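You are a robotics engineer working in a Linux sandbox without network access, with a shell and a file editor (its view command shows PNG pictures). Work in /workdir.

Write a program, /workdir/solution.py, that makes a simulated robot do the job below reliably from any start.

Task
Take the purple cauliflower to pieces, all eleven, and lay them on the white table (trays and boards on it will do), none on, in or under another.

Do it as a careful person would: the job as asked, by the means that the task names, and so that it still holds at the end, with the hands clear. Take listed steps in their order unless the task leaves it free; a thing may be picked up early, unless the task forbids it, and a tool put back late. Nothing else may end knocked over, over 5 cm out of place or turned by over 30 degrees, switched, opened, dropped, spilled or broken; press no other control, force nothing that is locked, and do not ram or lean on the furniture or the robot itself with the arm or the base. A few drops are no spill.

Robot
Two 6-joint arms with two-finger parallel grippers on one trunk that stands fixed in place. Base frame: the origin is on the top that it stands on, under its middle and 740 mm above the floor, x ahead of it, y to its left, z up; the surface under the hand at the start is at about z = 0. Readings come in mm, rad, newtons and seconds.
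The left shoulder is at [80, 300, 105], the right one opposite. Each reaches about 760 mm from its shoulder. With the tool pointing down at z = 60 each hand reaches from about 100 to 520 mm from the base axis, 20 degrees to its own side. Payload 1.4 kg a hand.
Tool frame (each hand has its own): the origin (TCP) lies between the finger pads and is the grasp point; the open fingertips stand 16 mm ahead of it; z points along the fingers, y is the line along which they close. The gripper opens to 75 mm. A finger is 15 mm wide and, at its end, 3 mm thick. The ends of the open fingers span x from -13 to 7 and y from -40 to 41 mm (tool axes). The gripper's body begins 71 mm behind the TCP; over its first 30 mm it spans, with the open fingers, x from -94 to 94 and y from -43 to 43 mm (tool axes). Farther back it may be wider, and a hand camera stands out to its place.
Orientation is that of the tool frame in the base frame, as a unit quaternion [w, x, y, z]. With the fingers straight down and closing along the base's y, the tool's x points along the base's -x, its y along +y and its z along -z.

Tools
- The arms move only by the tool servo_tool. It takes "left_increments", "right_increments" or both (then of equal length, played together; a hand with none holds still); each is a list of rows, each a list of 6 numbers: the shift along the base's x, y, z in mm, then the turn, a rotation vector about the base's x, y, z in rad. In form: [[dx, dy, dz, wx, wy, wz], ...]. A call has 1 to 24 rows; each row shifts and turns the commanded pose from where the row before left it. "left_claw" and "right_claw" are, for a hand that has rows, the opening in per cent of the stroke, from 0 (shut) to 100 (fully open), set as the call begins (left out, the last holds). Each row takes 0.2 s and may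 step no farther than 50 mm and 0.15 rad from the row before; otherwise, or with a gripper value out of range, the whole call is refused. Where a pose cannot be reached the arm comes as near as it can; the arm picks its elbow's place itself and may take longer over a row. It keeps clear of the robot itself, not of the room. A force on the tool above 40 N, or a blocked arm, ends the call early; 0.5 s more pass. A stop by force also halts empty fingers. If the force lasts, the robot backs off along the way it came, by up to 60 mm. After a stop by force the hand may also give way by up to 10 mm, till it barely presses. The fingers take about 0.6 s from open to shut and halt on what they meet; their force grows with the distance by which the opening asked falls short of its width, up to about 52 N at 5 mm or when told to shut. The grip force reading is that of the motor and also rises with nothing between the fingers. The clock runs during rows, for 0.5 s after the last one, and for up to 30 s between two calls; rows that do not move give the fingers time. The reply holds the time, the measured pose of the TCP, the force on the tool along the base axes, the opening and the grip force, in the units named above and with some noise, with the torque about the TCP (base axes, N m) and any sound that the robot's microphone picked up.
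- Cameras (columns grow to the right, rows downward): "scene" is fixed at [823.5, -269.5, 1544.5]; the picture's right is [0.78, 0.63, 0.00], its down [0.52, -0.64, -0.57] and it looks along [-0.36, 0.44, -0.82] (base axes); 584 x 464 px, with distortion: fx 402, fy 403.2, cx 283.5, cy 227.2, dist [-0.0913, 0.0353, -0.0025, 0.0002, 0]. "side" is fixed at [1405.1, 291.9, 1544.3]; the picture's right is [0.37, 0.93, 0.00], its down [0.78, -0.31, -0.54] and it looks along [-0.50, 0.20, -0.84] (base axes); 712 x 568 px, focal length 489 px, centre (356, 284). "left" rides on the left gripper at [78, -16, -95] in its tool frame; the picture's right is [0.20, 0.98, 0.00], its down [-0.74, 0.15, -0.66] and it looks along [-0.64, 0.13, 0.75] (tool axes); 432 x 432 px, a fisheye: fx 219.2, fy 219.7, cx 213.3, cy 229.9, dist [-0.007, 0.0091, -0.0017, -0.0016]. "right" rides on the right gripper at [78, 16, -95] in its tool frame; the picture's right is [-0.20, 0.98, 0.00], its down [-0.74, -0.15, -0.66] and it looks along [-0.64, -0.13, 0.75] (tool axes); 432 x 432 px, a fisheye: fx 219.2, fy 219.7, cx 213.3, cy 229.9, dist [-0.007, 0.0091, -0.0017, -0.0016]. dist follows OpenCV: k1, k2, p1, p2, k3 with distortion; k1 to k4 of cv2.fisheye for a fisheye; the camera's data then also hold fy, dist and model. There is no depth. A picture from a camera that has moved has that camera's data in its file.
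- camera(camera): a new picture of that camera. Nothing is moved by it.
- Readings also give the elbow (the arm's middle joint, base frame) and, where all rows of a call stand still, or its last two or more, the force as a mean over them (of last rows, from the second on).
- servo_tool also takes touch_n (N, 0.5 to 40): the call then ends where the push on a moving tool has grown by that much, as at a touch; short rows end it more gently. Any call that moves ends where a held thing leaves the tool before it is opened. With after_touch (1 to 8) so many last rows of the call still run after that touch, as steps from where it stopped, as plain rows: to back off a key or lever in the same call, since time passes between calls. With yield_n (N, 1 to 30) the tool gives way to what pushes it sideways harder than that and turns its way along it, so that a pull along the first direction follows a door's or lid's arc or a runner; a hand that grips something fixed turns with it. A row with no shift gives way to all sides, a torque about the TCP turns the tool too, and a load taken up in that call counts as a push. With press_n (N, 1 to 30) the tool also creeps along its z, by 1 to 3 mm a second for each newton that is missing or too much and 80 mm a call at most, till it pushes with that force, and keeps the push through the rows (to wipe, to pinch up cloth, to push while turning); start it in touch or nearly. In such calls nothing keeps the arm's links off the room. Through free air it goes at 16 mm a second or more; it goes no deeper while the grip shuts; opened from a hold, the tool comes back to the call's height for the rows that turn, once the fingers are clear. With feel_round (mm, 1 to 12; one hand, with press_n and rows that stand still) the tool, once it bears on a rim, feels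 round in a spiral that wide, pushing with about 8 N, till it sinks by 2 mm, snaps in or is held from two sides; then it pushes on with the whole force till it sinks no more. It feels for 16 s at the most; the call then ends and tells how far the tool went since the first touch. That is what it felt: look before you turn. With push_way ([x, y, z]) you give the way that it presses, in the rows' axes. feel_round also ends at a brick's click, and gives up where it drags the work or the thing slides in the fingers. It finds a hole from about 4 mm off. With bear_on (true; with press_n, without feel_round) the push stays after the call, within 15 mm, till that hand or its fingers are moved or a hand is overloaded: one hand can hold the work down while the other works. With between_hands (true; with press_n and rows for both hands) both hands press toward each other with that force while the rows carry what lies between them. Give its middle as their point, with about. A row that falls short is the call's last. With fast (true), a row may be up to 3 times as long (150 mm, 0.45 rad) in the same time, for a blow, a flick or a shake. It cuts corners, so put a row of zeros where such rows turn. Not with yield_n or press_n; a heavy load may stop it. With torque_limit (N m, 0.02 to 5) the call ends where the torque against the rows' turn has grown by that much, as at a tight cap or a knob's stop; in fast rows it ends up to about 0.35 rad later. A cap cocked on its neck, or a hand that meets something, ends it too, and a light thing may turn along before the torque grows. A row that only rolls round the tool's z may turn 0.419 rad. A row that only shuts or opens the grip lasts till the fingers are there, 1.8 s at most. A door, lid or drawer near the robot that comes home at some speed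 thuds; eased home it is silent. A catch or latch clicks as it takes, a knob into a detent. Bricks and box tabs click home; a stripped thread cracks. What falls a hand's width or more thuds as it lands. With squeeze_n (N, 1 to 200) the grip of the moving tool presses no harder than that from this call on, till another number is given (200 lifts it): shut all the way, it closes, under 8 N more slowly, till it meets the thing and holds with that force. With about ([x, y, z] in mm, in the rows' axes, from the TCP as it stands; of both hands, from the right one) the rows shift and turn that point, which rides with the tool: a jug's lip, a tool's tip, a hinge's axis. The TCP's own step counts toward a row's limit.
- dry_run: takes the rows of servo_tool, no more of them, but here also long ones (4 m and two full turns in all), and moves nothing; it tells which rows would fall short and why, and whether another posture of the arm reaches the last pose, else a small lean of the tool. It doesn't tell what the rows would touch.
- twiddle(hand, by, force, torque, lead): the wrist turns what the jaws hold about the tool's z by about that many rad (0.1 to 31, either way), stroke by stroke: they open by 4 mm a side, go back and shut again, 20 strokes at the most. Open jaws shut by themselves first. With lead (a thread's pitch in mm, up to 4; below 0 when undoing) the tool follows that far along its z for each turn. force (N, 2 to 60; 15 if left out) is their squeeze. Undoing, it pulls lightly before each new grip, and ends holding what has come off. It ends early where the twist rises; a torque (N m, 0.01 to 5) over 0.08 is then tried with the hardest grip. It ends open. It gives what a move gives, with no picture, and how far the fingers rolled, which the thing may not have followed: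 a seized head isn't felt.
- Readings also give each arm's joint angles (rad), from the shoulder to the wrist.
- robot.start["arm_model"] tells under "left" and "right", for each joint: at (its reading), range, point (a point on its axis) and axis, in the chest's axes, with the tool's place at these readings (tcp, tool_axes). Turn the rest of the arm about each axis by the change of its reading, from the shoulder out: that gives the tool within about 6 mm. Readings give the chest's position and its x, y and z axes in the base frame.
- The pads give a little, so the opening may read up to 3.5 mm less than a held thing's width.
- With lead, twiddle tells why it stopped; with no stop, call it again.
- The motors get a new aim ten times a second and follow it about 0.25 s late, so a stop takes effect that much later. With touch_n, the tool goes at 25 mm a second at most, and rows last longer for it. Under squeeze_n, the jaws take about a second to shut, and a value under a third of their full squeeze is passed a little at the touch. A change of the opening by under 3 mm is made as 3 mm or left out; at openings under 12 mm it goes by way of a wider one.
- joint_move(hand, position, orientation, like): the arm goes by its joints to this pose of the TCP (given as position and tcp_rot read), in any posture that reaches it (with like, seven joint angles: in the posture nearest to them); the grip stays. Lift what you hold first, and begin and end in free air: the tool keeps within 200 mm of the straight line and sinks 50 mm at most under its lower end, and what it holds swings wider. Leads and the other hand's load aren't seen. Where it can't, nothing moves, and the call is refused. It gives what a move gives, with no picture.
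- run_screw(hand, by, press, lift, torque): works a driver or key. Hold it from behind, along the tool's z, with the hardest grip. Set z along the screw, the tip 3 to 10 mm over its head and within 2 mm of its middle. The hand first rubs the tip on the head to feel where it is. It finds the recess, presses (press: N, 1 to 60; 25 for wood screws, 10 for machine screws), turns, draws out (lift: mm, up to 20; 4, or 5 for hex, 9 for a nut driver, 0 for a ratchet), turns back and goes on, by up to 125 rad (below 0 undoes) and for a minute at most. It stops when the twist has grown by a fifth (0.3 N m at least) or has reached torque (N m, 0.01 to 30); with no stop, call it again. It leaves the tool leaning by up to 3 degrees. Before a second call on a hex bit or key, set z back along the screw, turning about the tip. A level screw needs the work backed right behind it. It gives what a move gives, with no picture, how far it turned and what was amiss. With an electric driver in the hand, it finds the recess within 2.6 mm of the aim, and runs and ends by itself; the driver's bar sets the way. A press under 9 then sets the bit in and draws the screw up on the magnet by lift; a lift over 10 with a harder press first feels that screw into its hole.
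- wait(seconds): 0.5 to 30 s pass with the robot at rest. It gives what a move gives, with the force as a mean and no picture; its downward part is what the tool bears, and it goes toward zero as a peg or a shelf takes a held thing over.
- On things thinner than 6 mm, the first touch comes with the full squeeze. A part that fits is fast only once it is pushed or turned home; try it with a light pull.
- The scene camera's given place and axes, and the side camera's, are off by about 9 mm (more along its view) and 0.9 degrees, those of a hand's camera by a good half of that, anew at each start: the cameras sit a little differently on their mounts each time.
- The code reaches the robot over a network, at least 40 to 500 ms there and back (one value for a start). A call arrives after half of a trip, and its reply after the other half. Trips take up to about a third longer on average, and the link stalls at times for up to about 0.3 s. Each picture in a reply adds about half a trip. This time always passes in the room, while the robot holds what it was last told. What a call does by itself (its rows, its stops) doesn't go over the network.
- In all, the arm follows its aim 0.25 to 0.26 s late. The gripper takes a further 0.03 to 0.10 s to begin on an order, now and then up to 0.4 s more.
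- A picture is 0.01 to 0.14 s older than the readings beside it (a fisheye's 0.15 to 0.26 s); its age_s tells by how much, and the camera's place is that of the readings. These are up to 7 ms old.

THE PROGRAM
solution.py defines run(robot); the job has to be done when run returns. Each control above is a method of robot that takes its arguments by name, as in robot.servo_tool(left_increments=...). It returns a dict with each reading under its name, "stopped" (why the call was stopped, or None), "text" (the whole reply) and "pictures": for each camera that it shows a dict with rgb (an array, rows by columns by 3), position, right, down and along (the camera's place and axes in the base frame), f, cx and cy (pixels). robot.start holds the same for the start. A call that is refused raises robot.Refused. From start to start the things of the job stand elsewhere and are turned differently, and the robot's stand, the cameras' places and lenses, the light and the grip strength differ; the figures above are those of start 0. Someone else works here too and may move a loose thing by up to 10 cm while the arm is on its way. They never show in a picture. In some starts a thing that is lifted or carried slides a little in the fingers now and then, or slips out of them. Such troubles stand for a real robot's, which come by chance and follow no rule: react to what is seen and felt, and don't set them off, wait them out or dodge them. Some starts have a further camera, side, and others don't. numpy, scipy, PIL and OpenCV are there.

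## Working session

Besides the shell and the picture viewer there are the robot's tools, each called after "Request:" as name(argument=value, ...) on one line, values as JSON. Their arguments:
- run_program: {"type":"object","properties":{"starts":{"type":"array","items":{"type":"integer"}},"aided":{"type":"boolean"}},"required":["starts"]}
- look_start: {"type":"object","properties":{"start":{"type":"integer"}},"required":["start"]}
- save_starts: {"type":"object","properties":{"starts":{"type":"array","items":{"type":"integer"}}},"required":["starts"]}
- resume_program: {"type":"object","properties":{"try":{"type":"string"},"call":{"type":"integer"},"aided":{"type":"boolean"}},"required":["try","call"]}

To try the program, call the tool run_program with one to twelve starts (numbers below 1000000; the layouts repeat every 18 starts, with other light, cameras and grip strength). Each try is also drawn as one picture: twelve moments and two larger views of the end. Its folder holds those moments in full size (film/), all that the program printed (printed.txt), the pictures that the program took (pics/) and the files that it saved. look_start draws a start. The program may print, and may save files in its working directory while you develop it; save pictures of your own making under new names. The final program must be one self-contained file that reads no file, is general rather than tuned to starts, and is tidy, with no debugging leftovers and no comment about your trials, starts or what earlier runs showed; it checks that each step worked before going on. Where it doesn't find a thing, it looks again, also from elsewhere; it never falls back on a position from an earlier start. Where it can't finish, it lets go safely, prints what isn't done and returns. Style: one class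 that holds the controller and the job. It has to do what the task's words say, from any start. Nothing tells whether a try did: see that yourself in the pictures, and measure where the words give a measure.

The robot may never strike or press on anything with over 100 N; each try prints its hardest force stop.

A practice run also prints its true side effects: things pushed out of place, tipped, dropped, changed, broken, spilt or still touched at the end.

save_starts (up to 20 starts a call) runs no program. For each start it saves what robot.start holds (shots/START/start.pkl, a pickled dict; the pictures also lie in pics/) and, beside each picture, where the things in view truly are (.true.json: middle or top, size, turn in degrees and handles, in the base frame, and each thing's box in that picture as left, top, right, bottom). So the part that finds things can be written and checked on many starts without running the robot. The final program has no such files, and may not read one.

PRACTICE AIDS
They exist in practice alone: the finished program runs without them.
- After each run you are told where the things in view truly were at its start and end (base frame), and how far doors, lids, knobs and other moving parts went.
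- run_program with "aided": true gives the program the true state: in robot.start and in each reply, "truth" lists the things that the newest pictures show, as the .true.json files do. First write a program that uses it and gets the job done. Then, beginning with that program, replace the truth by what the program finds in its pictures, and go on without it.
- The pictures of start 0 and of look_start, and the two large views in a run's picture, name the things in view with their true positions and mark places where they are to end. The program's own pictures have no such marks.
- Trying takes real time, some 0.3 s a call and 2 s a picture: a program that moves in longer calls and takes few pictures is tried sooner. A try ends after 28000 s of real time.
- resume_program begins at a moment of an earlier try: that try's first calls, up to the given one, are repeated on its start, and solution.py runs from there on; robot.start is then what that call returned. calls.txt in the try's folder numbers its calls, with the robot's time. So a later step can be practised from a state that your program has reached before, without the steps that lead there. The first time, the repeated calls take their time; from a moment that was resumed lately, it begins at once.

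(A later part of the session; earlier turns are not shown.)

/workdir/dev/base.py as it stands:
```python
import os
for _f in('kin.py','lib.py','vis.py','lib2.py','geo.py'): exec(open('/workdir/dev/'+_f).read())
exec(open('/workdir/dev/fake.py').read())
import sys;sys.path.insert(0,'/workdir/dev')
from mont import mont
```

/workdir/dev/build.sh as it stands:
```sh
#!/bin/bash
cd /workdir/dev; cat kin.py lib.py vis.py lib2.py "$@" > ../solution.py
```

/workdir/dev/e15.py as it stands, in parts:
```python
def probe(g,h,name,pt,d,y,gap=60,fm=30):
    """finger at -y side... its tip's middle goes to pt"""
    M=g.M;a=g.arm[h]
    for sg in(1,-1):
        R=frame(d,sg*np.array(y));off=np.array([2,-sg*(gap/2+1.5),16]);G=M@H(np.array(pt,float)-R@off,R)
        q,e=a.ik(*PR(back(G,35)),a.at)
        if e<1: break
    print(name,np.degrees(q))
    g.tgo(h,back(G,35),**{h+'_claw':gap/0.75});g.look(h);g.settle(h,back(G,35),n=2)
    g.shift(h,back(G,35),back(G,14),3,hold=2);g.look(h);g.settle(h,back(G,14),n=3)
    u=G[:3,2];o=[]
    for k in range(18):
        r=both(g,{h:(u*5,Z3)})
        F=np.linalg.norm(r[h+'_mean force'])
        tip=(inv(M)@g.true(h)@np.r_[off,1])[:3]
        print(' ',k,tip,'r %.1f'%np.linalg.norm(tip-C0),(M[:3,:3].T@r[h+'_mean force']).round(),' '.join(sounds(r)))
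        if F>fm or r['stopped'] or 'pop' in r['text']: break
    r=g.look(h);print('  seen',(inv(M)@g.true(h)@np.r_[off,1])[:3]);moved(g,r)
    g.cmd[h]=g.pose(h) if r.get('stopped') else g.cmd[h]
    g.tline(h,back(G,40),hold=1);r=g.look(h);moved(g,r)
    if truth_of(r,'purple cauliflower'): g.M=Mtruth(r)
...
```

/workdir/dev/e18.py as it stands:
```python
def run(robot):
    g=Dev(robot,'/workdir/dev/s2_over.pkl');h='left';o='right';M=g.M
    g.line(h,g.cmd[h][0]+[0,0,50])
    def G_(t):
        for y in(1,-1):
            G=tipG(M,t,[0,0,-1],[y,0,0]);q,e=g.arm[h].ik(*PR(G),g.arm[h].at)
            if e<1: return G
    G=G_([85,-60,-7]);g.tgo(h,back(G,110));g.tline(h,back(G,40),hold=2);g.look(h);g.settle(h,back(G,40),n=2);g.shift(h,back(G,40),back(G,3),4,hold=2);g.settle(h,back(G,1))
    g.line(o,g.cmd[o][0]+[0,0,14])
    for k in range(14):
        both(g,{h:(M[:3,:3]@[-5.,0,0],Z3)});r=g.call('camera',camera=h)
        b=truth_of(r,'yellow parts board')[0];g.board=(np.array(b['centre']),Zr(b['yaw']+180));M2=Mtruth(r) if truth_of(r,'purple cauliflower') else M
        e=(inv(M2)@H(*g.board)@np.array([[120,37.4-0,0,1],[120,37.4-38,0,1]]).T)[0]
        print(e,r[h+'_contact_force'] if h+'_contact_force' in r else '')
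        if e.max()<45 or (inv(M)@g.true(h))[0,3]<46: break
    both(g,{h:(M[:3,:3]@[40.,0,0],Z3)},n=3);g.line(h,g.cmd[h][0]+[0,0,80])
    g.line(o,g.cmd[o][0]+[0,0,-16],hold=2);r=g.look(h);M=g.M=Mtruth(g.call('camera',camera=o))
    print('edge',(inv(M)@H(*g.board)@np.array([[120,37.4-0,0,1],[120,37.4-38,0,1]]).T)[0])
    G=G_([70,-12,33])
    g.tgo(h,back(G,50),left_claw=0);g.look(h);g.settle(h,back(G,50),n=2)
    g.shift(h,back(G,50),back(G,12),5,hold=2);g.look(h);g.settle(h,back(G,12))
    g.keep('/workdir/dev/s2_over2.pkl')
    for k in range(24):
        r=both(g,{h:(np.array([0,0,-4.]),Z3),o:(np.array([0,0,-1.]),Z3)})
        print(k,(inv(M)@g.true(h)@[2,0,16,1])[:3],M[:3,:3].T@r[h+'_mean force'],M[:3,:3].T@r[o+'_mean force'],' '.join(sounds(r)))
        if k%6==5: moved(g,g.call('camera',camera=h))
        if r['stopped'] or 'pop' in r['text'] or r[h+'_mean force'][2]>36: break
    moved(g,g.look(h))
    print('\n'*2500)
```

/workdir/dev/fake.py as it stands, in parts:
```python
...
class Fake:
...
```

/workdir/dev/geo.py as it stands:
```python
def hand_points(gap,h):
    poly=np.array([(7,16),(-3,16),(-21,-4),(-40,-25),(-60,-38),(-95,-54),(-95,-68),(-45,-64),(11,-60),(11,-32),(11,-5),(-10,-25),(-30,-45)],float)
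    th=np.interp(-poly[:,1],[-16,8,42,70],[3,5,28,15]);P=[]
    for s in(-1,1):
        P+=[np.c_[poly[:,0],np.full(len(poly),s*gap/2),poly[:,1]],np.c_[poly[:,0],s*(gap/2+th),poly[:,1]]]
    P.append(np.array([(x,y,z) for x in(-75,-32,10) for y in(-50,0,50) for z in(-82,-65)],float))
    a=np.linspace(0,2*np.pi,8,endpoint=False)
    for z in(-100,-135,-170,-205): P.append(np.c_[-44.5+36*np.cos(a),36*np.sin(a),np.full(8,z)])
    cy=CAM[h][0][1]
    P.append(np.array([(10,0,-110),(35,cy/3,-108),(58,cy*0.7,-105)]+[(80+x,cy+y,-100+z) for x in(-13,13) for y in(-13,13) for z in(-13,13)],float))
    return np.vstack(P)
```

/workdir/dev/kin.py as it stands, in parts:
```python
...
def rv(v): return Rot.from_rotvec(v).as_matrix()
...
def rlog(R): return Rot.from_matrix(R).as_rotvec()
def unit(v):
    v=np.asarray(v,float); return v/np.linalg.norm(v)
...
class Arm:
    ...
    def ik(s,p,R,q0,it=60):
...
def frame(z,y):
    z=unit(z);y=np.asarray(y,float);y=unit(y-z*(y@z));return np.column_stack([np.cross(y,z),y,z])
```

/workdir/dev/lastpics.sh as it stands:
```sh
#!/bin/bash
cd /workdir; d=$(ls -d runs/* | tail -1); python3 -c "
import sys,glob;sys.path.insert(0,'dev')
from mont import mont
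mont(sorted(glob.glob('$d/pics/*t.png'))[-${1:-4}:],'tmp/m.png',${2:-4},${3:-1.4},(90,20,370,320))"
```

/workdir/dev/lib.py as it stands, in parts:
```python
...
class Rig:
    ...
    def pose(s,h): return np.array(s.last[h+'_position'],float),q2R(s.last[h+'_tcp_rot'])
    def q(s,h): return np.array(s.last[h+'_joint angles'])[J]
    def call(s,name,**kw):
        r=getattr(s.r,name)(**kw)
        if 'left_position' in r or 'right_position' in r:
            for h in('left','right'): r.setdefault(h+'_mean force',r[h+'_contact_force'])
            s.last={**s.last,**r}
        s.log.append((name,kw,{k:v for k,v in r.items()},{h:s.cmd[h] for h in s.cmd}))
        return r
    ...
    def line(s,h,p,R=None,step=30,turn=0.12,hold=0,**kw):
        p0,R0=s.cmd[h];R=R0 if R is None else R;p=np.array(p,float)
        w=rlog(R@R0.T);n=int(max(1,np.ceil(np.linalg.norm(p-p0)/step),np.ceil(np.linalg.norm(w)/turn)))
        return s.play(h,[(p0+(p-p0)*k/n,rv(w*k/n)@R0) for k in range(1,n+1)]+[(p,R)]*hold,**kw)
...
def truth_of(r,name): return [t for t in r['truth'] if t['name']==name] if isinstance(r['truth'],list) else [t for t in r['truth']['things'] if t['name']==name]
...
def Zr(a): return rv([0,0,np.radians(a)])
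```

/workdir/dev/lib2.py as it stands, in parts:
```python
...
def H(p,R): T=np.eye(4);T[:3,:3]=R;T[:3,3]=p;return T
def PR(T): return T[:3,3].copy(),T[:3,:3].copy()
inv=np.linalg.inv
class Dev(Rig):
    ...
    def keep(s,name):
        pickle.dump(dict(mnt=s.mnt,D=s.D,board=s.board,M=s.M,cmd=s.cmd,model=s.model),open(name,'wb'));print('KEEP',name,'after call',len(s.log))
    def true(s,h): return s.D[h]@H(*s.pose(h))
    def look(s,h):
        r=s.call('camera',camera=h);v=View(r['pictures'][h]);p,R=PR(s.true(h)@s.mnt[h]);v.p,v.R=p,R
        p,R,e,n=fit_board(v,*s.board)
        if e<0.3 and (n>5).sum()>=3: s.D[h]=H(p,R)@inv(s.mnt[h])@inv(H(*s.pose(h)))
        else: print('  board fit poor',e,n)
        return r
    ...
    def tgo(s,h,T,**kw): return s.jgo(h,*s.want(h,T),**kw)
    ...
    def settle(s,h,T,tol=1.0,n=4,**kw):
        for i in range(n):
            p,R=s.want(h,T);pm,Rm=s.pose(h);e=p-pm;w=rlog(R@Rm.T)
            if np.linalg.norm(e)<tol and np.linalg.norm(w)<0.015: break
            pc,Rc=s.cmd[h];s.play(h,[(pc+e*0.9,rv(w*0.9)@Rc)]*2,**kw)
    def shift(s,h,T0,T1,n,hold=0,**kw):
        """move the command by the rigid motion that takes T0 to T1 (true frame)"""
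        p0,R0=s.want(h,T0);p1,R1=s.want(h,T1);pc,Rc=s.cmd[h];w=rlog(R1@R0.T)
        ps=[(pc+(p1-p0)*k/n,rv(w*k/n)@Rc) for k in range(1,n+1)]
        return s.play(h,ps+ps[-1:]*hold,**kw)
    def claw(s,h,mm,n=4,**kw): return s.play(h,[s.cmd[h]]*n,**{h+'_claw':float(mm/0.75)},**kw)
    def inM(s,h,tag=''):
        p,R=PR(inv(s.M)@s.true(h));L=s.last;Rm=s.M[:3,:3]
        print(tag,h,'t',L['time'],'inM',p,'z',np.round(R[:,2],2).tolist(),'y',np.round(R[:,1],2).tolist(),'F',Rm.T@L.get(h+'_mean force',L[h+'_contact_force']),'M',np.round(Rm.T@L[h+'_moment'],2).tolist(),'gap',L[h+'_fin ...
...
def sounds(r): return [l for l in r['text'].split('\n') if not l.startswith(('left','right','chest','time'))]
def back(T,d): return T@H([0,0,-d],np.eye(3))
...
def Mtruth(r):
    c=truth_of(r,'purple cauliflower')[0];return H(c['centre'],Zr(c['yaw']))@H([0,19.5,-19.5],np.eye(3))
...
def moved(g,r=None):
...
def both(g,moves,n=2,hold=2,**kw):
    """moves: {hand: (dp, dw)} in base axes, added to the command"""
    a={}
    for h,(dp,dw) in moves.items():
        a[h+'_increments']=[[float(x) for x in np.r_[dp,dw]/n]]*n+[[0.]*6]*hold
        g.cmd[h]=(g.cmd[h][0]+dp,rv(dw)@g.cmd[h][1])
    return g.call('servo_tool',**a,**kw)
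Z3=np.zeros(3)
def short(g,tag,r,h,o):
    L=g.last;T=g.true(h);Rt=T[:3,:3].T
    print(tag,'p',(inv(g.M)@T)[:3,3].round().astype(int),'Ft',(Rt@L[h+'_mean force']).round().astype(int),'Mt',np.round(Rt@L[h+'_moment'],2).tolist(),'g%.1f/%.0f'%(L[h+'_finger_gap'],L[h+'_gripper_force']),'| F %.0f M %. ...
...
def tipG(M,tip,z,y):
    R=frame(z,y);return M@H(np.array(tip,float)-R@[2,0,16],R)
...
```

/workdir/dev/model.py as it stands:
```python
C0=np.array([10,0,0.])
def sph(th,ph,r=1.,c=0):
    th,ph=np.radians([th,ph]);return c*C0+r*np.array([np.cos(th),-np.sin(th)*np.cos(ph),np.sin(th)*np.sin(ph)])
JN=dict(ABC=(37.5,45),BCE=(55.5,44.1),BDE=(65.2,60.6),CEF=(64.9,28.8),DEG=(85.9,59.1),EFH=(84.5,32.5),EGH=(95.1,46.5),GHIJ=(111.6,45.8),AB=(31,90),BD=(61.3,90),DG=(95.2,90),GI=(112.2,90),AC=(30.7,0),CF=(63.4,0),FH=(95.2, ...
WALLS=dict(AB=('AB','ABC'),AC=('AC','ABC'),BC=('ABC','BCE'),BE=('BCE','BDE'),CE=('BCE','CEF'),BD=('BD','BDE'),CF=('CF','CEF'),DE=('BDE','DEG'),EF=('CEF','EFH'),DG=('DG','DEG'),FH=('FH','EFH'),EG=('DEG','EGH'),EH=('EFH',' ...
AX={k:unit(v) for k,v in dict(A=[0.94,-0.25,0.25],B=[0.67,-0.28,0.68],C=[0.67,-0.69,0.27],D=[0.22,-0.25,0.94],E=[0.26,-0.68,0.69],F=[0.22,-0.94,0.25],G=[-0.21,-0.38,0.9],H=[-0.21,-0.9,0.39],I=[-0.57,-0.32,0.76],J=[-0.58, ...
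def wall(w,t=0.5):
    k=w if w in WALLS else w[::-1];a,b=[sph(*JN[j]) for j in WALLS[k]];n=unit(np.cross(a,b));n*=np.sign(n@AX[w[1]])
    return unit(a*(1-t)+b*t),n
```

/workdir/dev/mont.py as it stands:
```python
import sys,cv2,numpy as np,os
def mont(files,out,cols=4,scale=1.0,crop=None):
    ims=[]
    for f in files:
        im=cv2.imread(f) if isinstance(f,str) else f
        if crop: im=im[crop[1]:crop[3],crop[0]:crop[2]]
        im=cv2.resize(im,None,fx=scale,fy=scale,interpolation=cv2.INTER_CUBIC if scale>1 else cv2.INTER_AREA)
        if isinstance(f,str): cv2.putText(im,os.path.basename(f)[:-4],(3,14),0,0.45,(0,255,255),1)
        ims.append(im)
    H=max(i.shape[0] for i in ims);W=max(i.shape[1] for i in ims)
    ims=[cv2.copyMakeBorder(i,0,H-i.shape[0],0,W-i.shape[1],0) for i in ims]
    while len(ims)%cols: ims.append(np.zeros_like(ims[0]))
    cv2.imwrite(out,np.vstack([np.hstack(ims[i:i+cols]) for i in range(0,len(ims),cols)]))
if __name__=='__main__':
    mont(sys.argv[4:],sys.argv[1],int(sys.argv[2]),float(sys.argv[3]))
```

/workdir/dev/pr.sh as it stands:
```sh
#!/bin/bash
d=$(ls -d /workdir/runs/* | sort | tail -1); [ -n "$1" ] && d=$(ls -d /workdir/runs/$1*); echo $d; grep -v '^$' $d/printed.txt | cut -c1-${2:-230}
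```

View /workdir/tmp/m.png

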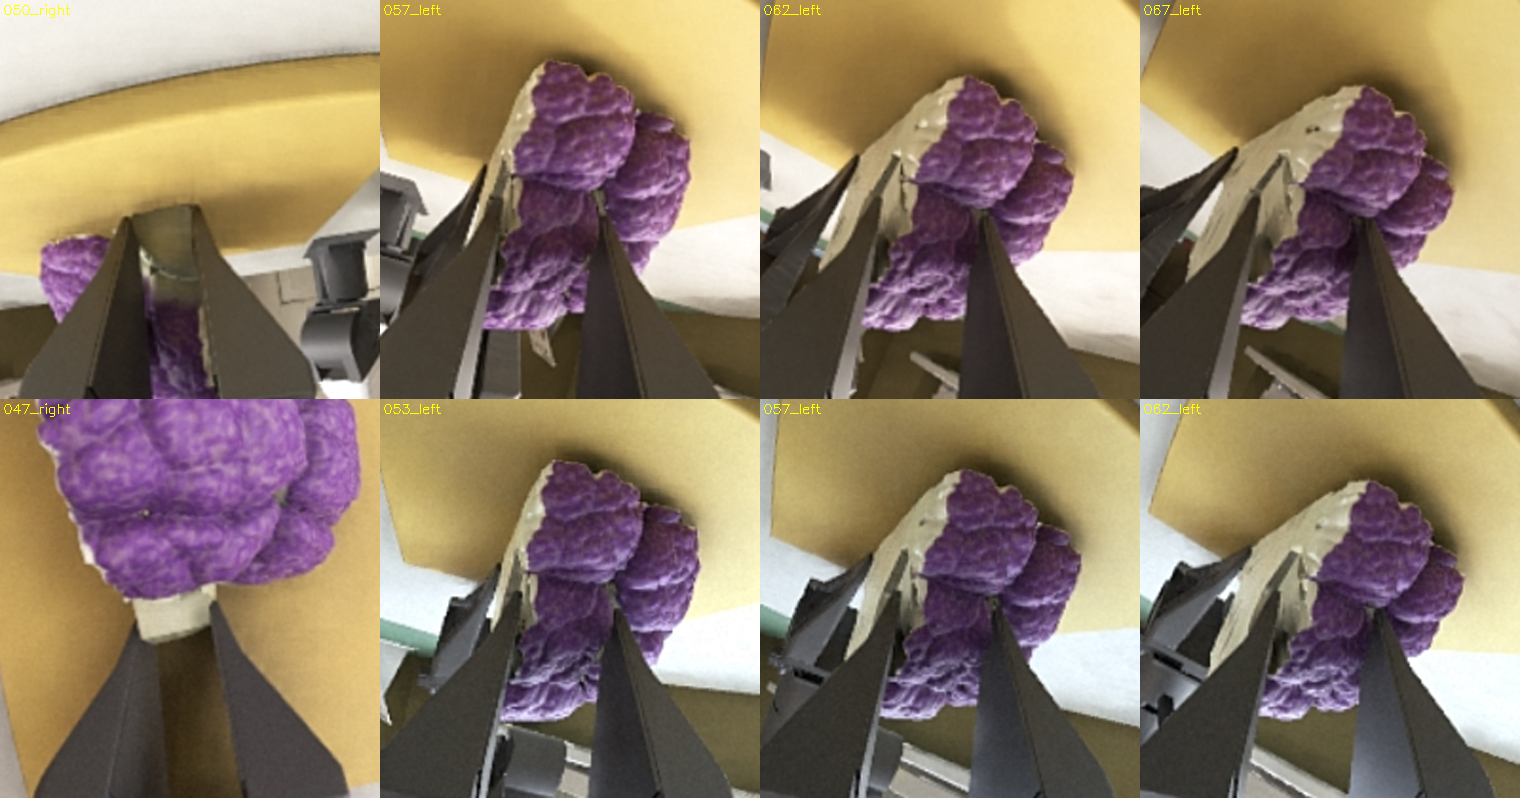

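```bash
cd /workdir; python3 - <<'EOF'
s=open('dev/e18.py').read()
s=s.replace("g.shift(h,back(G,40),back(G,3),4,hold=2);g.settle(h,back(G,1))","g.shift(h,back(G,40),back(G,10),4,hold=2);r=g.line(h,g.cmd[h][0]-[0,0,35],step=4,touch_n=4);g.inM(h);g.look(h)")
s=s.replace("G_([85,-60,-7])","G_([92,-75,-7])").replace("print(e,r[h+'_contact_force'] if h+'_contact_force' in r else '')","print(e,(inv(M)@g.true(h))[:3,3])").replace("range(14)","range(18)").replace("[-5.,0,0]","[-5.,0,-0.3]")
s=s.replace(",o:(np.array([0,0,-1.]),Z3)","").replace("[0,0,-16]","[0,0,-12]").replace("g.line(o,g.cmd[o][0]+[0,0,14])","g.line(o,g.cmd[o][0]+[0,0,24])")
open('dev/e18.py','w').write(s)
EOF
dev/build.sh model.py e18.py
```

```text
(no output)
```

Request:
resume_program(try="034_start2", call=88, aided=true)

```text
start 2: the program ran to its end; ended at 161 s after 78 calls; force stops 1, the hardest at 50 N; side effects: cf core is still touched; floret p1 is still touched; picture: runs/038_start2/film.png
truly, at the start (base frame, mm): white table top [345.0, -31.0, 0.0], turned 90.0 degrees; purple cauliflower middle [202.0, -36.0, 31.0], turned 114.0 degrees; purple floret middle [177.0, 21.0, 30.0], turned 114.0 degrees; purple floret middle [183.0, 11.0, 55.0], turned 114.0 degrees; purple floret middle [193.0, -13.0, 71.0], turned 114.0 degrees; purple floret middle [213.0, 0.0, 56.0], turned 114.0 degrees; purple floret middle [228.0, 3.0, 32.0], turned 114.0 degrees; purple floret middle [210.0, -35.0, 67.0], turned 114.0 degrees; purple floret middle [234.0, -23.0, 38.0], turned 114.0 degrees; purple floret middle [213.0, -52.0, 55.0], turned 114.0 degrees; purple floret middle [231.0, -44.0, 35.0], turned 114.0 degrees; yellow parts board middle [210.0, -9.0,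 6.0], turned -66.0 degrees; crank knob middle [305.0, -250.0, -222.0], turned 90.0 degrees; grinding ring middle [310.0, 195.0, -231.0], turned -90.0 degrees; green hopper middle [395.0, -140.0, -220.0], turned -90.0 degrees; bearing wheel middle [220.0, 195.0, -233.0], turned -90.0 degrees
truly, at the end (base frame, mm): white table top [345.0, -31.0, 0.0], turned 90.0 degrees; purple cauliflower middle [210.0, 51.0, 34.0], turned 125.0 degrees; purple floret middle [174.0, 101.0, 29.0], turned 125.0 degrees; purple floret middle [340.0, 188.0, 27.0], turned 179.0 degrees; purple floret middle [201.0, 105.0, 33.0], turned 125.0 degrees; purple floret middle [195.0, 73.0, 71.0], turned 125.0 degrees; purple floret middle [212.0, 89.0, 57.0], turned 125.0 degrees; purple floret middle [228.0, 93.0, 34.0], turned 125.0 degrees; purple floret middle [216.0, 54.0, 70.0], turned 125.0 degrees; purple floret middle [238.0, 70.0, 41.0], turned 125.0 degrees; purple floret middle [223.0, 37.0, 58.0], turned 125.0 degrees; purple floret middle [239.0, 48.0, 38.0], turned 125.0 degrees; yellow parts board middle [210.0, -9.0, 6.0], turned -66.0 degrees; catch drawer middle [235.0, 30.0, -222.0], turned -90.0 degrees; hopper lid middle [305.0, -85.0, -229.0], turned -90.0 degrees; blue parts board middle [305.0, 115.0, -231.0], turned -90.0 degrees
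```

```bash
cd /workdir; dev/pr.sh "" 150; dev/lastpics.sh 4 4 1.3
```

```text
/workdir/runs/038_start2
  board fit poor 0.04873545326036667 [ 8  0  0 11]
STOP time: 98.7
left_position: [208.8, 175.9, 17.4]
left_tcp_rot: [-0.033, -0.238, 0.97, 0.022]
left_contact_force: [0.2, 1.2, 2.8]
left_moment: [0.0, -0.01, -0.04]
left_finger_gap: 0.0
left_gripper_force: 8.1
left_joint angles: [0.494, -0.044, 0.0, 2.325, 0.939, 1.559, 0.976]
left_elbow: [68.0, 295.8, 368.9]
right_position: [206.3, 18.1, 49.1]
right_tcp_rot: [-0.264, 0.507, 0.78, 0.254]
right_contact_force: [-0.3, -1.8, 4.3]
right_moment: [-0.61, -0.11, 0.02]
right_finger_gap: 21.2
right_gripper_force: 40.8
right_joint angles: [0.763, 0.047, 0.0, 2.452, 0.199, 0.942, 2.059]
right_elbow: [83.9, -277.9, 369.0]
left joints allow a turn about the tool's z of: [3.316, -1.047]
chest position: [0.1, -0.1, 105.0]
chest axes: [[1.0, 0.0, 0.0001], [0.0, 1.0, 0.0], [-0.0001, 0.0, 1.0]]
stopped in row 6 (left hand): the force on the tool changed by as much as was asked; the commanded pose now lies on the row's line, as far along as th
 left t 98.7 inM [ 91.8 -77.3   5.3] z [0.0, 0.0, -1.0] y [1.0, -0.0, 0.0] F [ 1.  -0.7  2.8] M [-0.01, 0.0, -0.04] gap 0.0 gf 8.1
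  board fit poor 0.5247689883505118 [3 0 0 0]
[67.4 66.1] [ 91.3 -76.6   5.4]
[67.4 66.1] [ 87.2 -75.5   5.8]
[67.4 66.1] [ 85.3 -75.3   5.9]
[67.4 66.1] [ 83.8 -74.7   6.1]
[67.4 66.1] [ 81.3 -74.3   6.2]
[67.4 66.1] [ 77.1 -73.9   6.7]
[67.4 66.1] [ 72.6 -74.    7. ]
[67.4 66.1] [ 67.4 -74.    7.1]
[67.4 66.1] [ 64.2 -73.7   7.4]
[67.4 66.1] [ 61.7 -73.8   7.8]
[67.4 66.1] [ 58.8 -73.3   8. ]
[67.4 66.1] [ 54.  -72.7   8.3]
[67.4 66.1] [ 52.6 -72.8   8.5]
[67.4 66.1] [ 52.3 -72.6   8.8]
[67.4 66.1] [ 52.1 -72.3   9.2]
[67.4 66.1] [ 51.9 -72.1   9.4]
[67.4 66.1] [ 51.7 -71.9   9.5]
[66.5 65.2] [ 51.4 -71.8   9.8]
  board fit poor 0.07086269630350948 [14  0  0 27]
edge [66.9 65.6]
KEEP /workdir/dev/s2_over2.pkl after call 58
0 [ 69.6 -11.6  41.4] [-0.8  0.3  1. ] [ 0.1  0.2 -0.6] 
1 [ 68.6 -11.9  39. ] [-0.5  0.1  0.8] [ 0.1  0.5 -0.7] 
2 [ 69.3 -12.1  35.5] [-0.   0.5  0.9] [-0.   0.4 -0.7] 
3 [ 69.7 -12.   33.1] [ 0.2 -0.2  1.8] [-0.2  0.3 -1.1] 
4 [ 69.3 -11.3  31.9] [ 0.9 -0.2  5.3] [-1.2  0.5 -1.1] 
5 [ 68.8 -10.   29.9] [ 0.5 -1.1  8.5] [-1.8  1.1 -1.4] 
   core [  0. -21.  18.] 117.0 3 10 odd: [([66, -202, 10], 179.0, 47)]
6 [68.6 -9.8 29.1] [ 1.8 -1.7  9.7] [-1.5  0.7 -1. ] 
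7 [68.4 -8.6 26.8] [ 1.2 -1.9 12.2] [-1.7  0.7 -1.7] 
8 [68.  -8.3 26.5] [ 2.6 -2.  15.6] [-2.9  0.7  0.6] 
9 [67.6 -7.6 26. ] [ 2.9 -2.2 17.9] [-3.2  1.   0.6] 
10 [67.5 -6.8 24.5] [ 3.5 -2.5 20.9] [-3.6  1.3  1.4] 
11 [67.6 -6.2 23.5] [ 4.2 -2.7 23.1] [-4.4  1.   1.9] 
   core [  0. -21.  18.] 120.0 5 10 odd: [([66, -202, 10], 179.0, 47)]
12 [67.4 -5.6 23. ] [ 5.1 -3.5 26.3] [-4.7  0.7  2.3] 
13 [68.4 -4.9 21.7] [ 5.9 -4.3 28.3] [-5.3  0.9  2.5] 
14 [68.3 -4.5 20.9] [ 6.1 -4.9 31.7] [-6.2  0.8  3.5] 
15 [67.3 -3.7 20.9] [ 7.5 -4.5 34.4] [-4.7  0.3  1.4] 
16 [65.2 -2.4 26.6] [ 8.1 -5.3 38.7] [-4.7 -0.   2.1] stops so far: 1, the hardest at 50 N stopped in row 4 (left hand): the force on the tool passed 
  board fit poor 0.05640549930734955 [14  0 26  4]
   core [  0. -24.  16.] 125.0 4 10 odd: [([66, -202, 10], 179.0, 47)]
```

```bash
cd /workdir; cat > dev/e18.py <<'EOF'
def run(robot):
    g=Dev(robot,'/workdir/dev/s2_noB.pkl');h='left';o='right'
    g.line(h,[330,300,130])
    M0=H(g.board[0]+[0,0,6],g.board[1])@H([-20.6,37.4,0],np.eye(3));W=M0@H([94,-70,0],Zr(10))
    g.line(o,g.cmd[o][0]+[0,0,12])
    for k in range(4):
        r=g.call('camera',camera=o);M=Mtruth(r)
        T=W@inv(M);T[2,3]=0;p,R=PR(T@H(*g.cmd[o]));g.line(o,p,R,step=15,hold=2)
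    g.line(o,g.cmd[o][0]-[0,0,20],hold=2)
    r=g.call('camera',camera=o);M=g.M=Mtruth(r);print((inv(M0)@M)[:3,3],truth_of(r,'purple cauliflower')[0],np.degrees(g.q(o)))
    def G_(t):
        for y in(1,-1):
            G=tipG(M,t,[0,0,-1],[y,0,0]);q,e=g.arm[h].ik(*PR(G),g.arm[h].at)
            if e<1: return G
    G=G_([72,-13,33])
    g.tgo(h,back(G,60),left_claw=0);g.look(h);g.settle(h,back(G,60),n=2)
    g.shift(h,back(G,60),back(G,12),5,hold=2);g.look(h);g.settle(h,back(G,12))
    g.keep('/workdir/dev/s2_over.pkl')
    for k in range(26):
        r=both(g,{h:(np.array([0,0,-4.]),Z3),o:(np.array([0,0,-1.5*(k>3)]),Z3)})
        print(k,(inv(M)@g.true(h)@[2,0,16,1])[:3],M[:3,:3].T@r[h+'_mean force'],M[:3,:3].T@r[o+'_mean force'],' '.join(sounds(r))[:50])
        if k%4==3: moved(g,g.call('camera',camera=h))
        if r['stopped'] or 'pop' in r['text'] or r[h+'_mean force'][2]>35: break
    moved(g,g.look(h))
    print('\n'*2500)
EOF
dev/build.sh model.py e18.py
```

```text
(no output)
```

Request:
resume_program(try="023_start2", call=68, aided=true)

```text
start 2: the program ran to its end; ended at 110 s after 40 calls; force stops 0; side effects: cf core is still touched; floret p1 is still touched; floret p4 is still touched; picture: runs/039_start2/film.png
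truly, at the start (base frame, mm): white table top [345.0, -31.0, 0.0], turned 90.0 degrees; purple cauliflower middle [202.0, -36.0, 31.0], turned 114.0 degrees; purple floret middle [177.0, 21.0, 30.0], turned 114.0 degrees; purple floret middle [183.0, 11.0, 55.0], turned 114.0 degrees; purple floret middle [193.0, -13.0, 71.0], turned 114.0 degrees; purple floret middle [213.0, 0.0, 56.0], turned 114.0 degrees; purple floret middle [228.0, 3.0, 32.0], turned 114.0 degrees; purple floret middle [210.0, -35.0, 67.0], turned 114.0 degrees; purple floret middle [234.0, -23.0, 38.0], turned 114.0 degrees; purple floret middle [213.0, -52.0, 55.0], turned 114.0 degrees; purple floret middle [231.0, -44.0, 35.0], turned 114.0 degrees; yellow parts board middle [210.0, -9.0, 6.0], turned -66.0 degrees; crank knob middle [305.0, -250.0, -222.0], turned 90.0 degrees; grinding ring middle [310.0, 195.0, -231.0], turned -90.0 degrees; green hopper middle [395.0, -140.0, -220.0], turned -90.0 degrees; bearing wheel middle [220.0, 195.0, -233.0], turned -90.0 degrees
truly, at the end (base frame, mm): white table top [345.0, -31.0, 0.0], turned 90.0 degrees; purple cauliflower middle [230.0, 103.0, 39.0], turned 131.0 degrees; purple floret middle [191.0, 148.0, 21.0], turned 131.0 degrees; purple floret middle [340.0, 188.0, 27.0], turned 179.0 degrees; purple floret middle [217.0, 155.0, 27.0], turned 131.0 degrees; purple floret middle [210.0, 130.0, 70.0], turned 131.0 degrees; purple floret middle [228.0, 145.0, 54.0], turned 131.0 degrees; purple floret middle [245.0, 146.0, 31.0], turned 131.0 degrees; purple floret middle [233.0, 114.0, 74.0], turned 131.0 degrees; purple floret middle [256.0, 125.0, 44.0], turned 131.0 degrees; purple floret middle [242.0, 96.0, 66.0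], turned 131.0 degrees; purple floret middle [259.0, 103.0, 46.0], turned 131.0 degrees; yellow parts board middle [210.0, -9.0, 5.0], turned -66.0 degrees; catch drawer middle [235.0, 30.0, -222.0], turned -90.0 degrees; bearing wheel middle [220.0, 195.0, -233.0], turned -90.0 degrees; blue parts board middle [305.0, 115.0, -231.0], turned -90.0 degrees
```

```bash
cd /workdir; dev/pr.sh "" 190; dev/lastpics.sh 4 4 1.3
```

```text
/workdir/runs/039_start2
[100.5 -79.4   0.5] {'name': 'purple cauliflower', 'centre': [232.0, 92.0, 32.0], 'size': [92.0, 39.0, 39.0], 'yaw': 124.0, 'tilt': 2, 'foot_top_z': [11.0, 53.0]} [ 44.3  17.  121.   23.   5
  board fit poor 0.11244702765208514 [17  0  0  0]
  board fit poor 1.9541548460304408 [8 0 0 0]
KEEP /workdir/dev/s2_over.pkl after call 22
0 [ 73.4 -12.1  44.1] [1.2 0.9 3.6] [-2.2  2.1  4.3] 
1 [ 73.3 -12.   43.6] [1.2 0.6 5.2] [-2.3  2.1  4.7] 
2 [ 73.  -12.2  42.9] [ 0.9 -0.2  8.6] [-1.7  1.1  3.3] 
3 [ 73.  -12.   42.7] [ 1.5 -1.3 12.6] [-1.9  1.4  4. ] 
   core [  1. -20.  20.] 125.0 1 10 odd: [([19, -163, 14], 179.0, 47)]
4 [ 73.1 -11.4  42.4] [ 1.9 -2.2 17.6] [-3.2  1.4  5.2] 
5 [ 73.2 -10.7  41.8] [ 1.9 -2.7 21.3] [-4.3  1.6  7. ] 
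6 [ 73.7 -10.2  41. ] [ 2.2 -3.1 23.6] [-4.8  1.5  7.9] 
7 [75.  -9.7 38.6] [ 3.  -3.4 26. ] [-6.1  1.6  9.8] 
   core [  4. -21.  22.] 127.0 5 10 odd: [([19, -163, 14], 179.0, 47)]
8 [77.3 -9.2 34.6] [ 3.1 -4.7 26.3] [-8.   2.4 11.3] 
9 [79.8 -8.6 30.3] [ 4.2 -4.2 26.6] [-6.7  2.4 11.9] 
10 [80.5 -8.2 29.6] [ 6.2 -4.  29.1] [-5.7  2.6 10.5] 
11 [81.8 -7.6 28.5] [ 6.9 -4.6 31.6] [-6.   2.3 10.2] 
   core [  9. -23.  26.] 130.0 15 10 odd: [([19, -163, 14], 179.0, 47)]
12 [82.  -7.4 28.1] [ 8.  -4.7 34.8] [-6.   2.7 10.8] 
13 [81.7 -7.1 27.5] [ 8.1 -5.1 38.1] [-6.1  1.7 11.3] 
  board fit poor 0.08051066477221215 [19  0  0  5]
   core [ 10. -24.  26.] 131.0 15 10 odd: [([19, -163, 14], 179.0, 47)]
```

```bash
cd /workdir; cat >> dev/model.py <<'EOF'
CEN={(46,38,35):('A',(62,-19,17.5)),(48,42,50):('B',(51,-21,43)),(48,50,42):('C',(50,-44,21)),(45,40,56):('D',(25,-20,59)),(47,52,52):('E',(28.5,-44,44)),(42,56,40):('F',(25,-59,20)),(33,53,57):('G',(-2,-26.5,55.5)),(33,54,52):('H',(-1.5,-54,26)),(31,44,49):('I',(-19.5,-22,42.5)),(31,50,45):('J',(-19,-42,22.5)),(92,39,39):('K',(0,-19.5,19.5))}
def parts(r):
    o={}
    for t in r['truth']:
        if 'purple' in t['name']:
            k=min(CEN,key=lambda k:np.abs(np.array(k)-t['size']).sum());o[CEN[k][0]]=(np.array(CEN[k][1]),np.array(t['centre']),t)
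    return o
def Mfull(r,gone=''):
    p=[v for k,v in parts(r).items() if k not in gone];A=np.array([v[0] for v in p]);B=np.array([v[1] for v in p])
    R=Rot.align_vectors(B-B.mean(0),A-A.mean(0))[0].as_matrix();return H(B.mean(0)-R@A.mean(0),R)
def Ry(a): return rv([0,np.radians(a),0])
EOF
cat > dev/e20.py <<'EOF'
def run(robot):
    g=Dev(robot,'/workdir/dev/s2_noB.pkl');h='left';o='right'
    g.line(h,[330,300,130])
    W=H([225,-40,62],Zr(122)@Ry(-20))
    g.line(o,g.cmd[o][0]+[0,0,25])
    for k in range(3):
        M=Mfull(g.call('camera',camera=o),'B');T=W@inv(M);p,R=PR(T@H(*g.cmd[o]));g.line(o,p,R,step=15,turn=0.08,hold=2)
    r=g.call('camera',camera=o);M=g.M=Mfull(r,'B');print((inv(W)@M)[:3,3],np.degrees(rlog((inv(W)@M)[:3,:3])),np.degrees(g.q(o)),list(parts(r)))
    a=np.radians(15);G=M@H([68,-16,17],frame([-np.cos(a),0,-np.sin(a)],[-np.sin(a),0,np.cos(a)]))
    if (inv(M)@G)[1,0]>0: G=G@H([0,0,0],Zr(180))
    print(np.degrees(g.arm[h].ik(*PR(G),g.arm[h].at)[0]),g.arm[h].ik(*PR(G),g.arm[h].at)[1])
    g.tgo(h,back(G,80),left_claw=55/0.75);g.look(h);g.settle(h,back(G,80),n=2)
    g.shift(h,back(G,80),back(G,40),5,hold=2);g.look(h);g.settle(h,back(G,40));g.shift(h,back(G,40),G,5,hold=2);g.look(h);g.settle(h,G);g.inM(h)
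    r=g.claw(h,0,7,squeeze_n=26);short(g,'grip',r,h,o);g.look(h)
    g.keep('/workdir/dev/s2_A.pkl')
    u=M[:3,:3]@unit([1,-0.03,0.05])
    for k in range(26):
        r=both(g,{h:(u*6,Z3),o:(-u*6,Z3)})
        print(k,(inv(M)@g.true(h))[:3,3].round(),M[:3,:3].T@r[h+'_mean force'],M[:3,:3].T@r[o+'_mean force'],r[h+'_finger_gap'],r[h+'_gripper_force'],r[o+'_finger_gap'],' '.join(sounds(r))[:70])
        if r['stopped'] or 'pop' in r['text']: break
    g.look(h)
    print('\n'*2500)
EOF
dev/build.sh model.py e20.py; cat > dev/t2.py <<'EOF'
exec(open('/workdir/dev/base.py').read());exec(open('/workdir/dev/model.py').read())
g=Dev(Fake(2));M=H([225,-40,62],Zr(122)@Ry(-20));a=np.radians(15);G=M@H([68,-16,17],frame([-np.cos(a),0,-np.sin(a)],[-np.sin(a),0,np.cos(a)]))
if (inv(M)@G)[1,0]>0: G=G@H([0,0,0],Zr(180))
for d in(80,0):
    q,e=g.arm['left'].ik(*PR(back(G,d)),g.arm['left'].at);print(np.degrees(q),e)
G=M@H([-49,-13,17],frame([0.57,0,-0.82],[0,-1,0]));q,e=g.arm['right'].ik(*PR(G),[0.7,0,2.4,0.2,0.9,2]);print(np.degrees(q),e)
EOF
python3 dev/t2.py
```

```text
[ 88.5 -47.6 150.   26.8 114.5 -71.4] 0.008818980040572837
[ 78.6 -26.2 153.5  -0.5 106.8 -77.8] 0.0058400984729360655
[ 16.6  24.3 117.4  58.9  38.   64.5] 5.2292205878944427e-05
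```

Request:
resume_program(try="023_start2", call=68, aided=true)

```text
start 2: the program ran to its end; ended at 108 s after 35 calls; force stops 0; side effects: floret p1 is still touched; floret p10 does not stay where it was left; cf core does not stay where it was left; picture: runs/040_start2/film.png
truly, at the start (base frame, mm): white table top [345.0, -31.0, 0.0], turned 90.0 degrees; purple cauliflower middle [202.0, -36.0, 31.0], turned 114.0 degrees; purple floret middle [177.0, 21.0, 30.0], turned 114.0 degrees; purple floret middle [183.0, 11.0, 55.0], turned 114.0 degrees; purple floret middle [193.0, -13.0, 71.0], turned 114.0 degrees; purple floret middle [213.0, 0.0, 56.0], turned 114.0 degrees; purple floret middle [228.0, 3.0, 32.0], turned 114.0 degrees; purple floret middle [210.0, -35.0, 67.0], turned 114.0 degrees; purple floret middle [234.0, -23.0, 38.0], turned 114.0 degrees; purple floret middle [213.0, -52.0, 55.0], turned 114.0 degrees; purple floret middle [231.0, -44.0, 35.0], turned 114.0 degrees; yellow parts board middle [210.0, -9.0, 6.0], turned -66.0 degrees; crank knob middle [305.0, -250.0, -222.0], turned 90.0 degrees; grinding ring middle [310.0, 195.0, -231.0], turned -90.0 degrees; green hopper middle [395.0, -140.0, -220.0], turned -90.0 degrees; bearing wheel middle [220.0, 195.0, -233.0], turned -90.0 degrees
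truly, at the end (base frame, mm): white table top [345.0, -31.0, 0.0], turned 90.0 degrees; purple cauliflower middle [229.0, 2.0, 74.0], turned 124.0 degrees; purple floret middle [197.0, 50.0, 98.0], turned 124.0 degrees; purple floret middle [340.0, 188.0, 27.0], turned 179.0 degrees; purple floret middle [225.0, 52.0, 98.0], turned 124.0 degrees; purple floret middle [223.0, 6.0, 120.0], turned 124.0 degrees; purple floret middle [239.0, 27.0, 110.0], turned 124.0 degrees; purple floret middle [250.0, 41.0, 87.0], turned 124.0 degrees; purple floret middle [242.0, -10.0, 106.0], turned 124.0 degrees; purple floret middle [259.0, 16.0, 82.0], turned 124.0 degrees; purple floret middle [245.0, -20.0, 87.0], turned 124.0 degrees; purple floret middle [258.0, -2.0, 70.0], turned 124.0 degrees; yellow parts board middle [210.0, -9.0, 6.0], turned -66.0 degrees; hopper lid middle [305.0, -85.0, -229.0], turned -90.0 degrees; crank middle [210.0, -166.0, -228.0], turned -90.0 degrees; blue parts board middle [305.0, -165.0, -244.0], turned -90.0 degrees
```

```bash
cd /workdir; dev/pr.sh "" 190; dev/lastpics.sh 4 4 1.3
```

```text
/workdir/runs/040_start2
[ 0.2 -1.7  0.7] [-1.  -0.5  0.2] [ 15.7  13.9 130.6  41.9  32.8  72.3] ['K', 'A', 'B', 'C', 'D', 'E', 'F', 'G', 'H', 'I', 'J']
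[ 78.5 -26.  152.8   0.7 107.  -78.6] 0.0047940028383291955
 left t 97.3 inM [ 67.5 -15.3  20.4] z [-0.97, 0.01, -0.25] y [-0.25, 0.0, 0.97] F [-0.1  0.7  0.6] M [0.02, 0.03, -0.02] gap 54.6 gf 0.1
grip p [ 69 -16  17] Ft [ 0  1 -1] Mt [-0.07, -0.08, -0.11] g25.4/25 | F 3 M 0.05 g21.2 
KEEP /workdir/dev/s2_A.pkl after call 28
0 [ 73. -22.  18.] [-4.   0.7  0.8] [ 2.9  0.5 -2.4] 25.4 24.6 21.2 
1 [ 78. -20.  22.] [-7.5  0.6  0.5] [ 6.2  0.7 -2.4] 25.4 24.8 21.2 
2 [ 81. -18.  25.] [-9.7 -0.   0.7] [ 8.8  1.2 -2.4] 25.4 24.6 21.2 
3 [ 85. -16.  28.] [-14.6  -0.7   0.8] [13.2  1.4 -2.2] 25.4 24.3 21.0 
4 [ 89. -15.  32.] [-18.9  -0.6   0.7] [17.7  1.7 -1.9] 25.2 24.3 20.8 
5 [108. -20.  -3.] [-1.8  0.1 -1.7] [0.9 1.  0.4] 25.2 23.0 0.0 stopped in row 4 (right hand): the held thing left the tool; the comma
```

View /workdir/tmp/m.png

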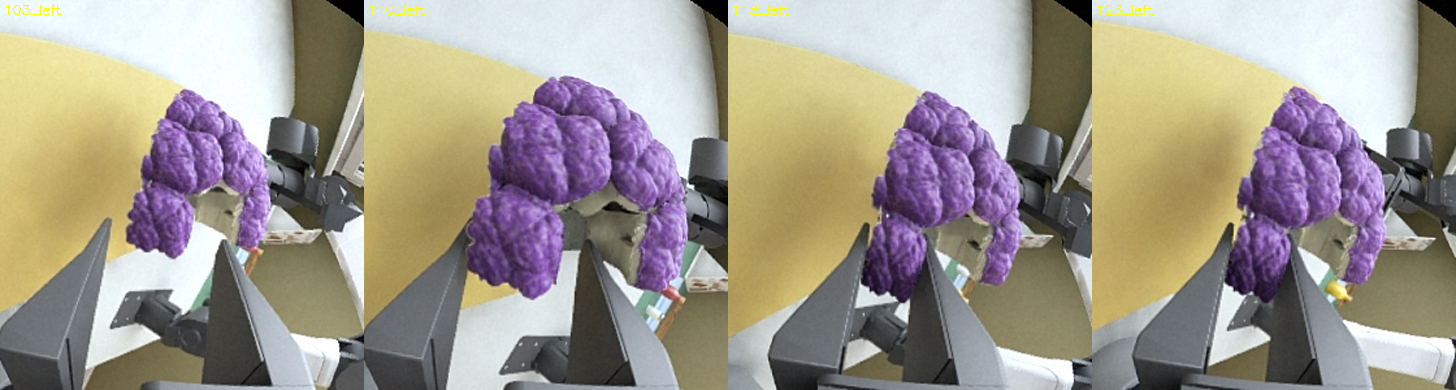

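```bash
cd /workdir; cat > dev/e21.py <<'EOF'
def run(robot):
    g=Dev(robot,'/workdir/dev/s2_A.pkl');h='left';o='right';M=g.M
    u=M[:3,:3]@unit([1,0,0.0]);p0=g.pose(o)[0]
    g.claw(o,27,3)
    for k in range(8):
        r=both(g,{o:(M[:3,:3]@[4.,0,-1],Z3)});print(M[:3,:3].T@(g.pose(o)[0]-p0),M[:3,:3].T@r[o+'_mean force'])
        if r[o+'_mean force']@u<-5: break
    r=g.claw(o,0,6,squeeze_n=200);print(r[o+'_finger_gap'],r[o+'_gripper_force']);r=g.look(o)
    M=g.M=Mfull(r,'B');g.inM(o)
    g.keep('/workdir/dev/s2_A2.pkl')
    u=M[:3,:3]@unit([1,-0.03,0.05])
    for k in range(26):
        r=both(g,{h:(u*5,Z3),o:(-u*5,Z3)})
        print(k,(inv(M)@g.true(h))[:3,3].round(),M[:3,:3].T@r[h+'_mean force'],M[:3,:3].T@r[o+'_mean force'],r[h+'_finger_gap'],r[h+'_gripper_force'],r[o+'_finger_gap'],' '.join(sounds(r))[:70])
        if r['stopped'] or 'pop' in r['text']: break
    g.look(h)
    print('\n'*2500)
EOF
dev/build.sh model.py e21.py
```

```text
(no output)
```

Request:
resume_program(try="040_start2", call=96, aided=true)

```text
start 2: the program ran to its end; ended at 145 s after 34 calls; force stops 0; side effects: floret p1 is still touched; picture: runs/041_start2/film.png
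truly, at the start (base frame, mm): white table top [345.0, -31.0, 0.0], turned 90.0 degrees; purple cauliflower middle [202.0, -36.0, 31.0], turned 114.0 degrees; purple floret middle [177.0, 21.0, 30.0], turned 114.0 degrees; purple floret middle [183.0, 11.0, 55.0], turned 114.0 degrees; purple floret middle [193.0, -13.0, 71.0], turned 114.0 degrees; purple floret middle [213.0, 0.0, 56.0], turned 114.0 degrees; purple floret middle [228.0, 3.0, 32.0], turned 114.0 degrees; purple floret middle [210.0, -35.0, 67.0], turned 114.0 degrees; purple floret middle [234.0, -23.0, 38.0], turned 114.0 degrees; purple floret middle [213.0, -52.0, 55.0], turned 114.0 degrees; purple floret middle [231.0, -44.0, 35.0], turned 114.0 degrees; yellow parts board middle [210.0, -9.0, 6.0], turned -66.0 degrees; crank knob middle [305.0, -250.0, -222.0], turned 90.0 degrees; grinding ring middle [310.0, 195.0, -231.0], turned -90.0 degrees; green hopper middle [395.0, -140.0, -220.0], turned -90.0 degrees; bearing wheel middle [220.0, 195.0, -233.0], turned -90.0 degrees
truly, at the end (base frame, mm): white table top [345.0, -31.0, 0.0], turned 90.0 degrees; purple cauliflower middle [170.0, 64.0, 107.0], turned 121.0 degrees; purple floret middle [141.0, 112.0, 132.0], turned 121.0 degrees; purple floret middle [340.0, 188.0, 27.0], turned 179.0 degrees; purple floret middle [168.0, 113.0, 132.0], turned 121.0 degrees; purple floret middle [165.0, 68.0, 153.0], turned 121.0 degrees; purple floret middle [182.0, 88.0, 143.0], turned 121.0 degrees; purple floret middle [193.0, 102.0, 121.0], turned 121.0 degrees; purple floret middle [183.0, 51.0, 139.0], turned 121.0 degrees; purple floret middle [201.0, 77.0, 115.0], turned 121.0 degrees; purple floret middle [186.0, 41.0, 120.0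], turned 121.0 degrees; purple floret middle [199.0, 58.0, 103.0], turned 121.0 degrees; yellow parts board middle [210.0, -9.0, 6.0], turned -66.0 degrees; hopper lid middle [305.0, -85.0, -229.0], turned -90.0 degrees; crank knob middle [305.0, -250.0, -222.0], turned 90.0 degrees; green hopper middle [395.0, -140.0, -220.0], turned -90.0 degrees
```

```bash
cd /workdir; dev/pr.sh "" 190; dev/lastpics.sh 4 4 1.3
```

```text
/workdir/runs/041_start2
[ 6.2 -1.9  6.4] [-1.6 -0.3 -0.4]
[ 8.3 -3.5  4.9] [-3.5 -0.6 -0. ]
[10.1 -4.3  3. ] [-4.1 -1.   1.7]
[11.5 -5.7  0.4] [-5.  -0.9  1.9]
0.0 39.8
 right t 109.1 inM [-46.6   1.6  45.1] z [0.5, -0.12, -0.86] y [-0.19, -0.98, 0.02] F [-5.4  0.  -0.1] M [0.02, 0.04, 0.01] gap 0.0 gf 39.8
KEEP /workdir/dev/s2_A2.pkl after call 7
0 [ 73. -16.  17.] [-0.7 -0.3 -1.3] [-2.   0.5 -0.2] 25.2 23.1 0.0 
1 [ 77. -13.  19.] [-2.   0.3 -1.5] [ 0.5  1.1 -0.5] 25.2 23.2 0.0 
2 [ 82. -12.  20.] [-2.7  0.2 -1. ] [ 1.8  0.7 -0.1] 25.2 23.1 0.0 
3 [ 87. -10.  19.] [-2.3  0.6 -1. ] [ 1.6  1.4 -0.1] 25.2 22.7 0.0 
4 [91. -8. 19.] [-2.4  0.3 -1.2] [ 1.8  1.3 -0.2] 25.0 23.1 0.0 
5 [96. -7. 19.] [-2.4  0.1 -1.1] [ 1.4  0.9 -0.2] 25.0 23.1 0.0 
6 [101.  -8.  19.] [-2.5  0.2 -1.6] [ 1.6  1.3 -0.5] 25.0 22.9 0.0 
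7 [106.  -8.  18.] [-2.4  0.3 -0.9] [ 1.5  1.  -0.2] 25.0 22.1 0.0 
8 [111.  -8.  17.] [-2.3  0.3 -1.2] [ 2.   0.8 -0.4] 25.0 22.5 0.0 
9 [116.  -8.  17.] [-2.  -0.  -1.4] [ 1.5  0.9 -0.1] 25.0 23.0 0.0 
10 [121.  -8.  15.] [-2.2  0.  -1.7] [ 1.4  1.1 -0.4] 25.0 22.4 0.0 
11 [126.  -8.  13.] [-2.4  0.  -1.8] [ 2.   1.  -0.3] 25.0 22.4 0.0 
12 [131.  -7.  12.] [-2.5 -0.  -2.1] [1.6 0.7 0. ] 25.0 22.4 0.0 
13 [135.  -8.  11.] [-2.2  0.1 -2.1] [2.8 0.5 0.9] 25.0 22.9 0.0 
14 [140.  -9.   8.] [-2.2 -0.1 -2.7] [4.1 0.6 1.3] 25.0 22.7 0.0 
15 [144.  -9.   7.] [-2.4 -0.2 -2.5] [4.6 0.4 1.4] 25.0 23.2 0.0 
16 [148.  -8.   5.] [-2.6  0.1 -2.8] [5.  0.2 2.2] 25.0 22.4 0.0 
17 [153.  -8.   5.] [-2.1 -0.3 -3.1] [ 5.8 -0.   2.7] 25.0 22.3 0.0 
18 [159.  -9.   5.] [-2.4 -0.6 -3. ] [6.1 0.  3.2] 25.0 23.0 0.0 
19 [163.  -9.   6.] [-2.6 -0.3 -2.9] [ 6.6 -0.3  3.8] 25.0 22.6 0.0 
20 [168.  -7.   7.] [-2.3 -0.2 -2.9] [ 7.4 -0.1  4.1] 25.0 22.5 0.0 
21 [173.  -8.   7.] [-2.5 -0.4 -3.1] [ 7.9 -0.4  4.9] 25.0 23.3 0.0 
22 [178.  -7.   8.] [-2.6 -0.1 -3.1] [ 8.3 -0.5  5.2] 25.0 22.8 0.0 
23 [183.  -8.   8.] [-2.7 -0.2 -2.6] [10.5 -0.4  5.7] 25.0 22.4 0.0 
24 [188.  -7.   9.] [-2.4 -0.2 -3. ] [10.5 -0.1  6.2] 25.0 22.8 0.0 
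25 [193.  -7.   9.] [-2.2  0.2 -2.8] [11.2  0.1  6.5] 25.0 22.7 0.0 
```

```bash
cd /workdir; python3 -c "
import sys,glob;sys.path.insert(0,'dev')
from mont import mont
f=sorted(glob.glob('runs/040_start2/pics/*t.png'));print(f)
mont([f[-3],f[-2]]+sorted(glob.glob('runs/041_start2/pics/*right.png'))[-1:],'tmp/m.png',3,3.6,(140,130,290,290))"
```

```text
['runs/040_start2/pics/085_right.png', 'runs/040_start2/pics/088_right.png', 'runs/040_start2/pics/090_right.png', 'runs/040_start2/pics/093_right.png', 'runs/040_start2/pics/095_right.png', 'runs/040_start2/pics/099_left.png', 'runs/040_start2/pics/103_left.png', 'runs/040_start2/pics/110_left.png', 'runs/040_start2/pics/118_left.png', 'runs/040_start2/pics/126_left.png']
```

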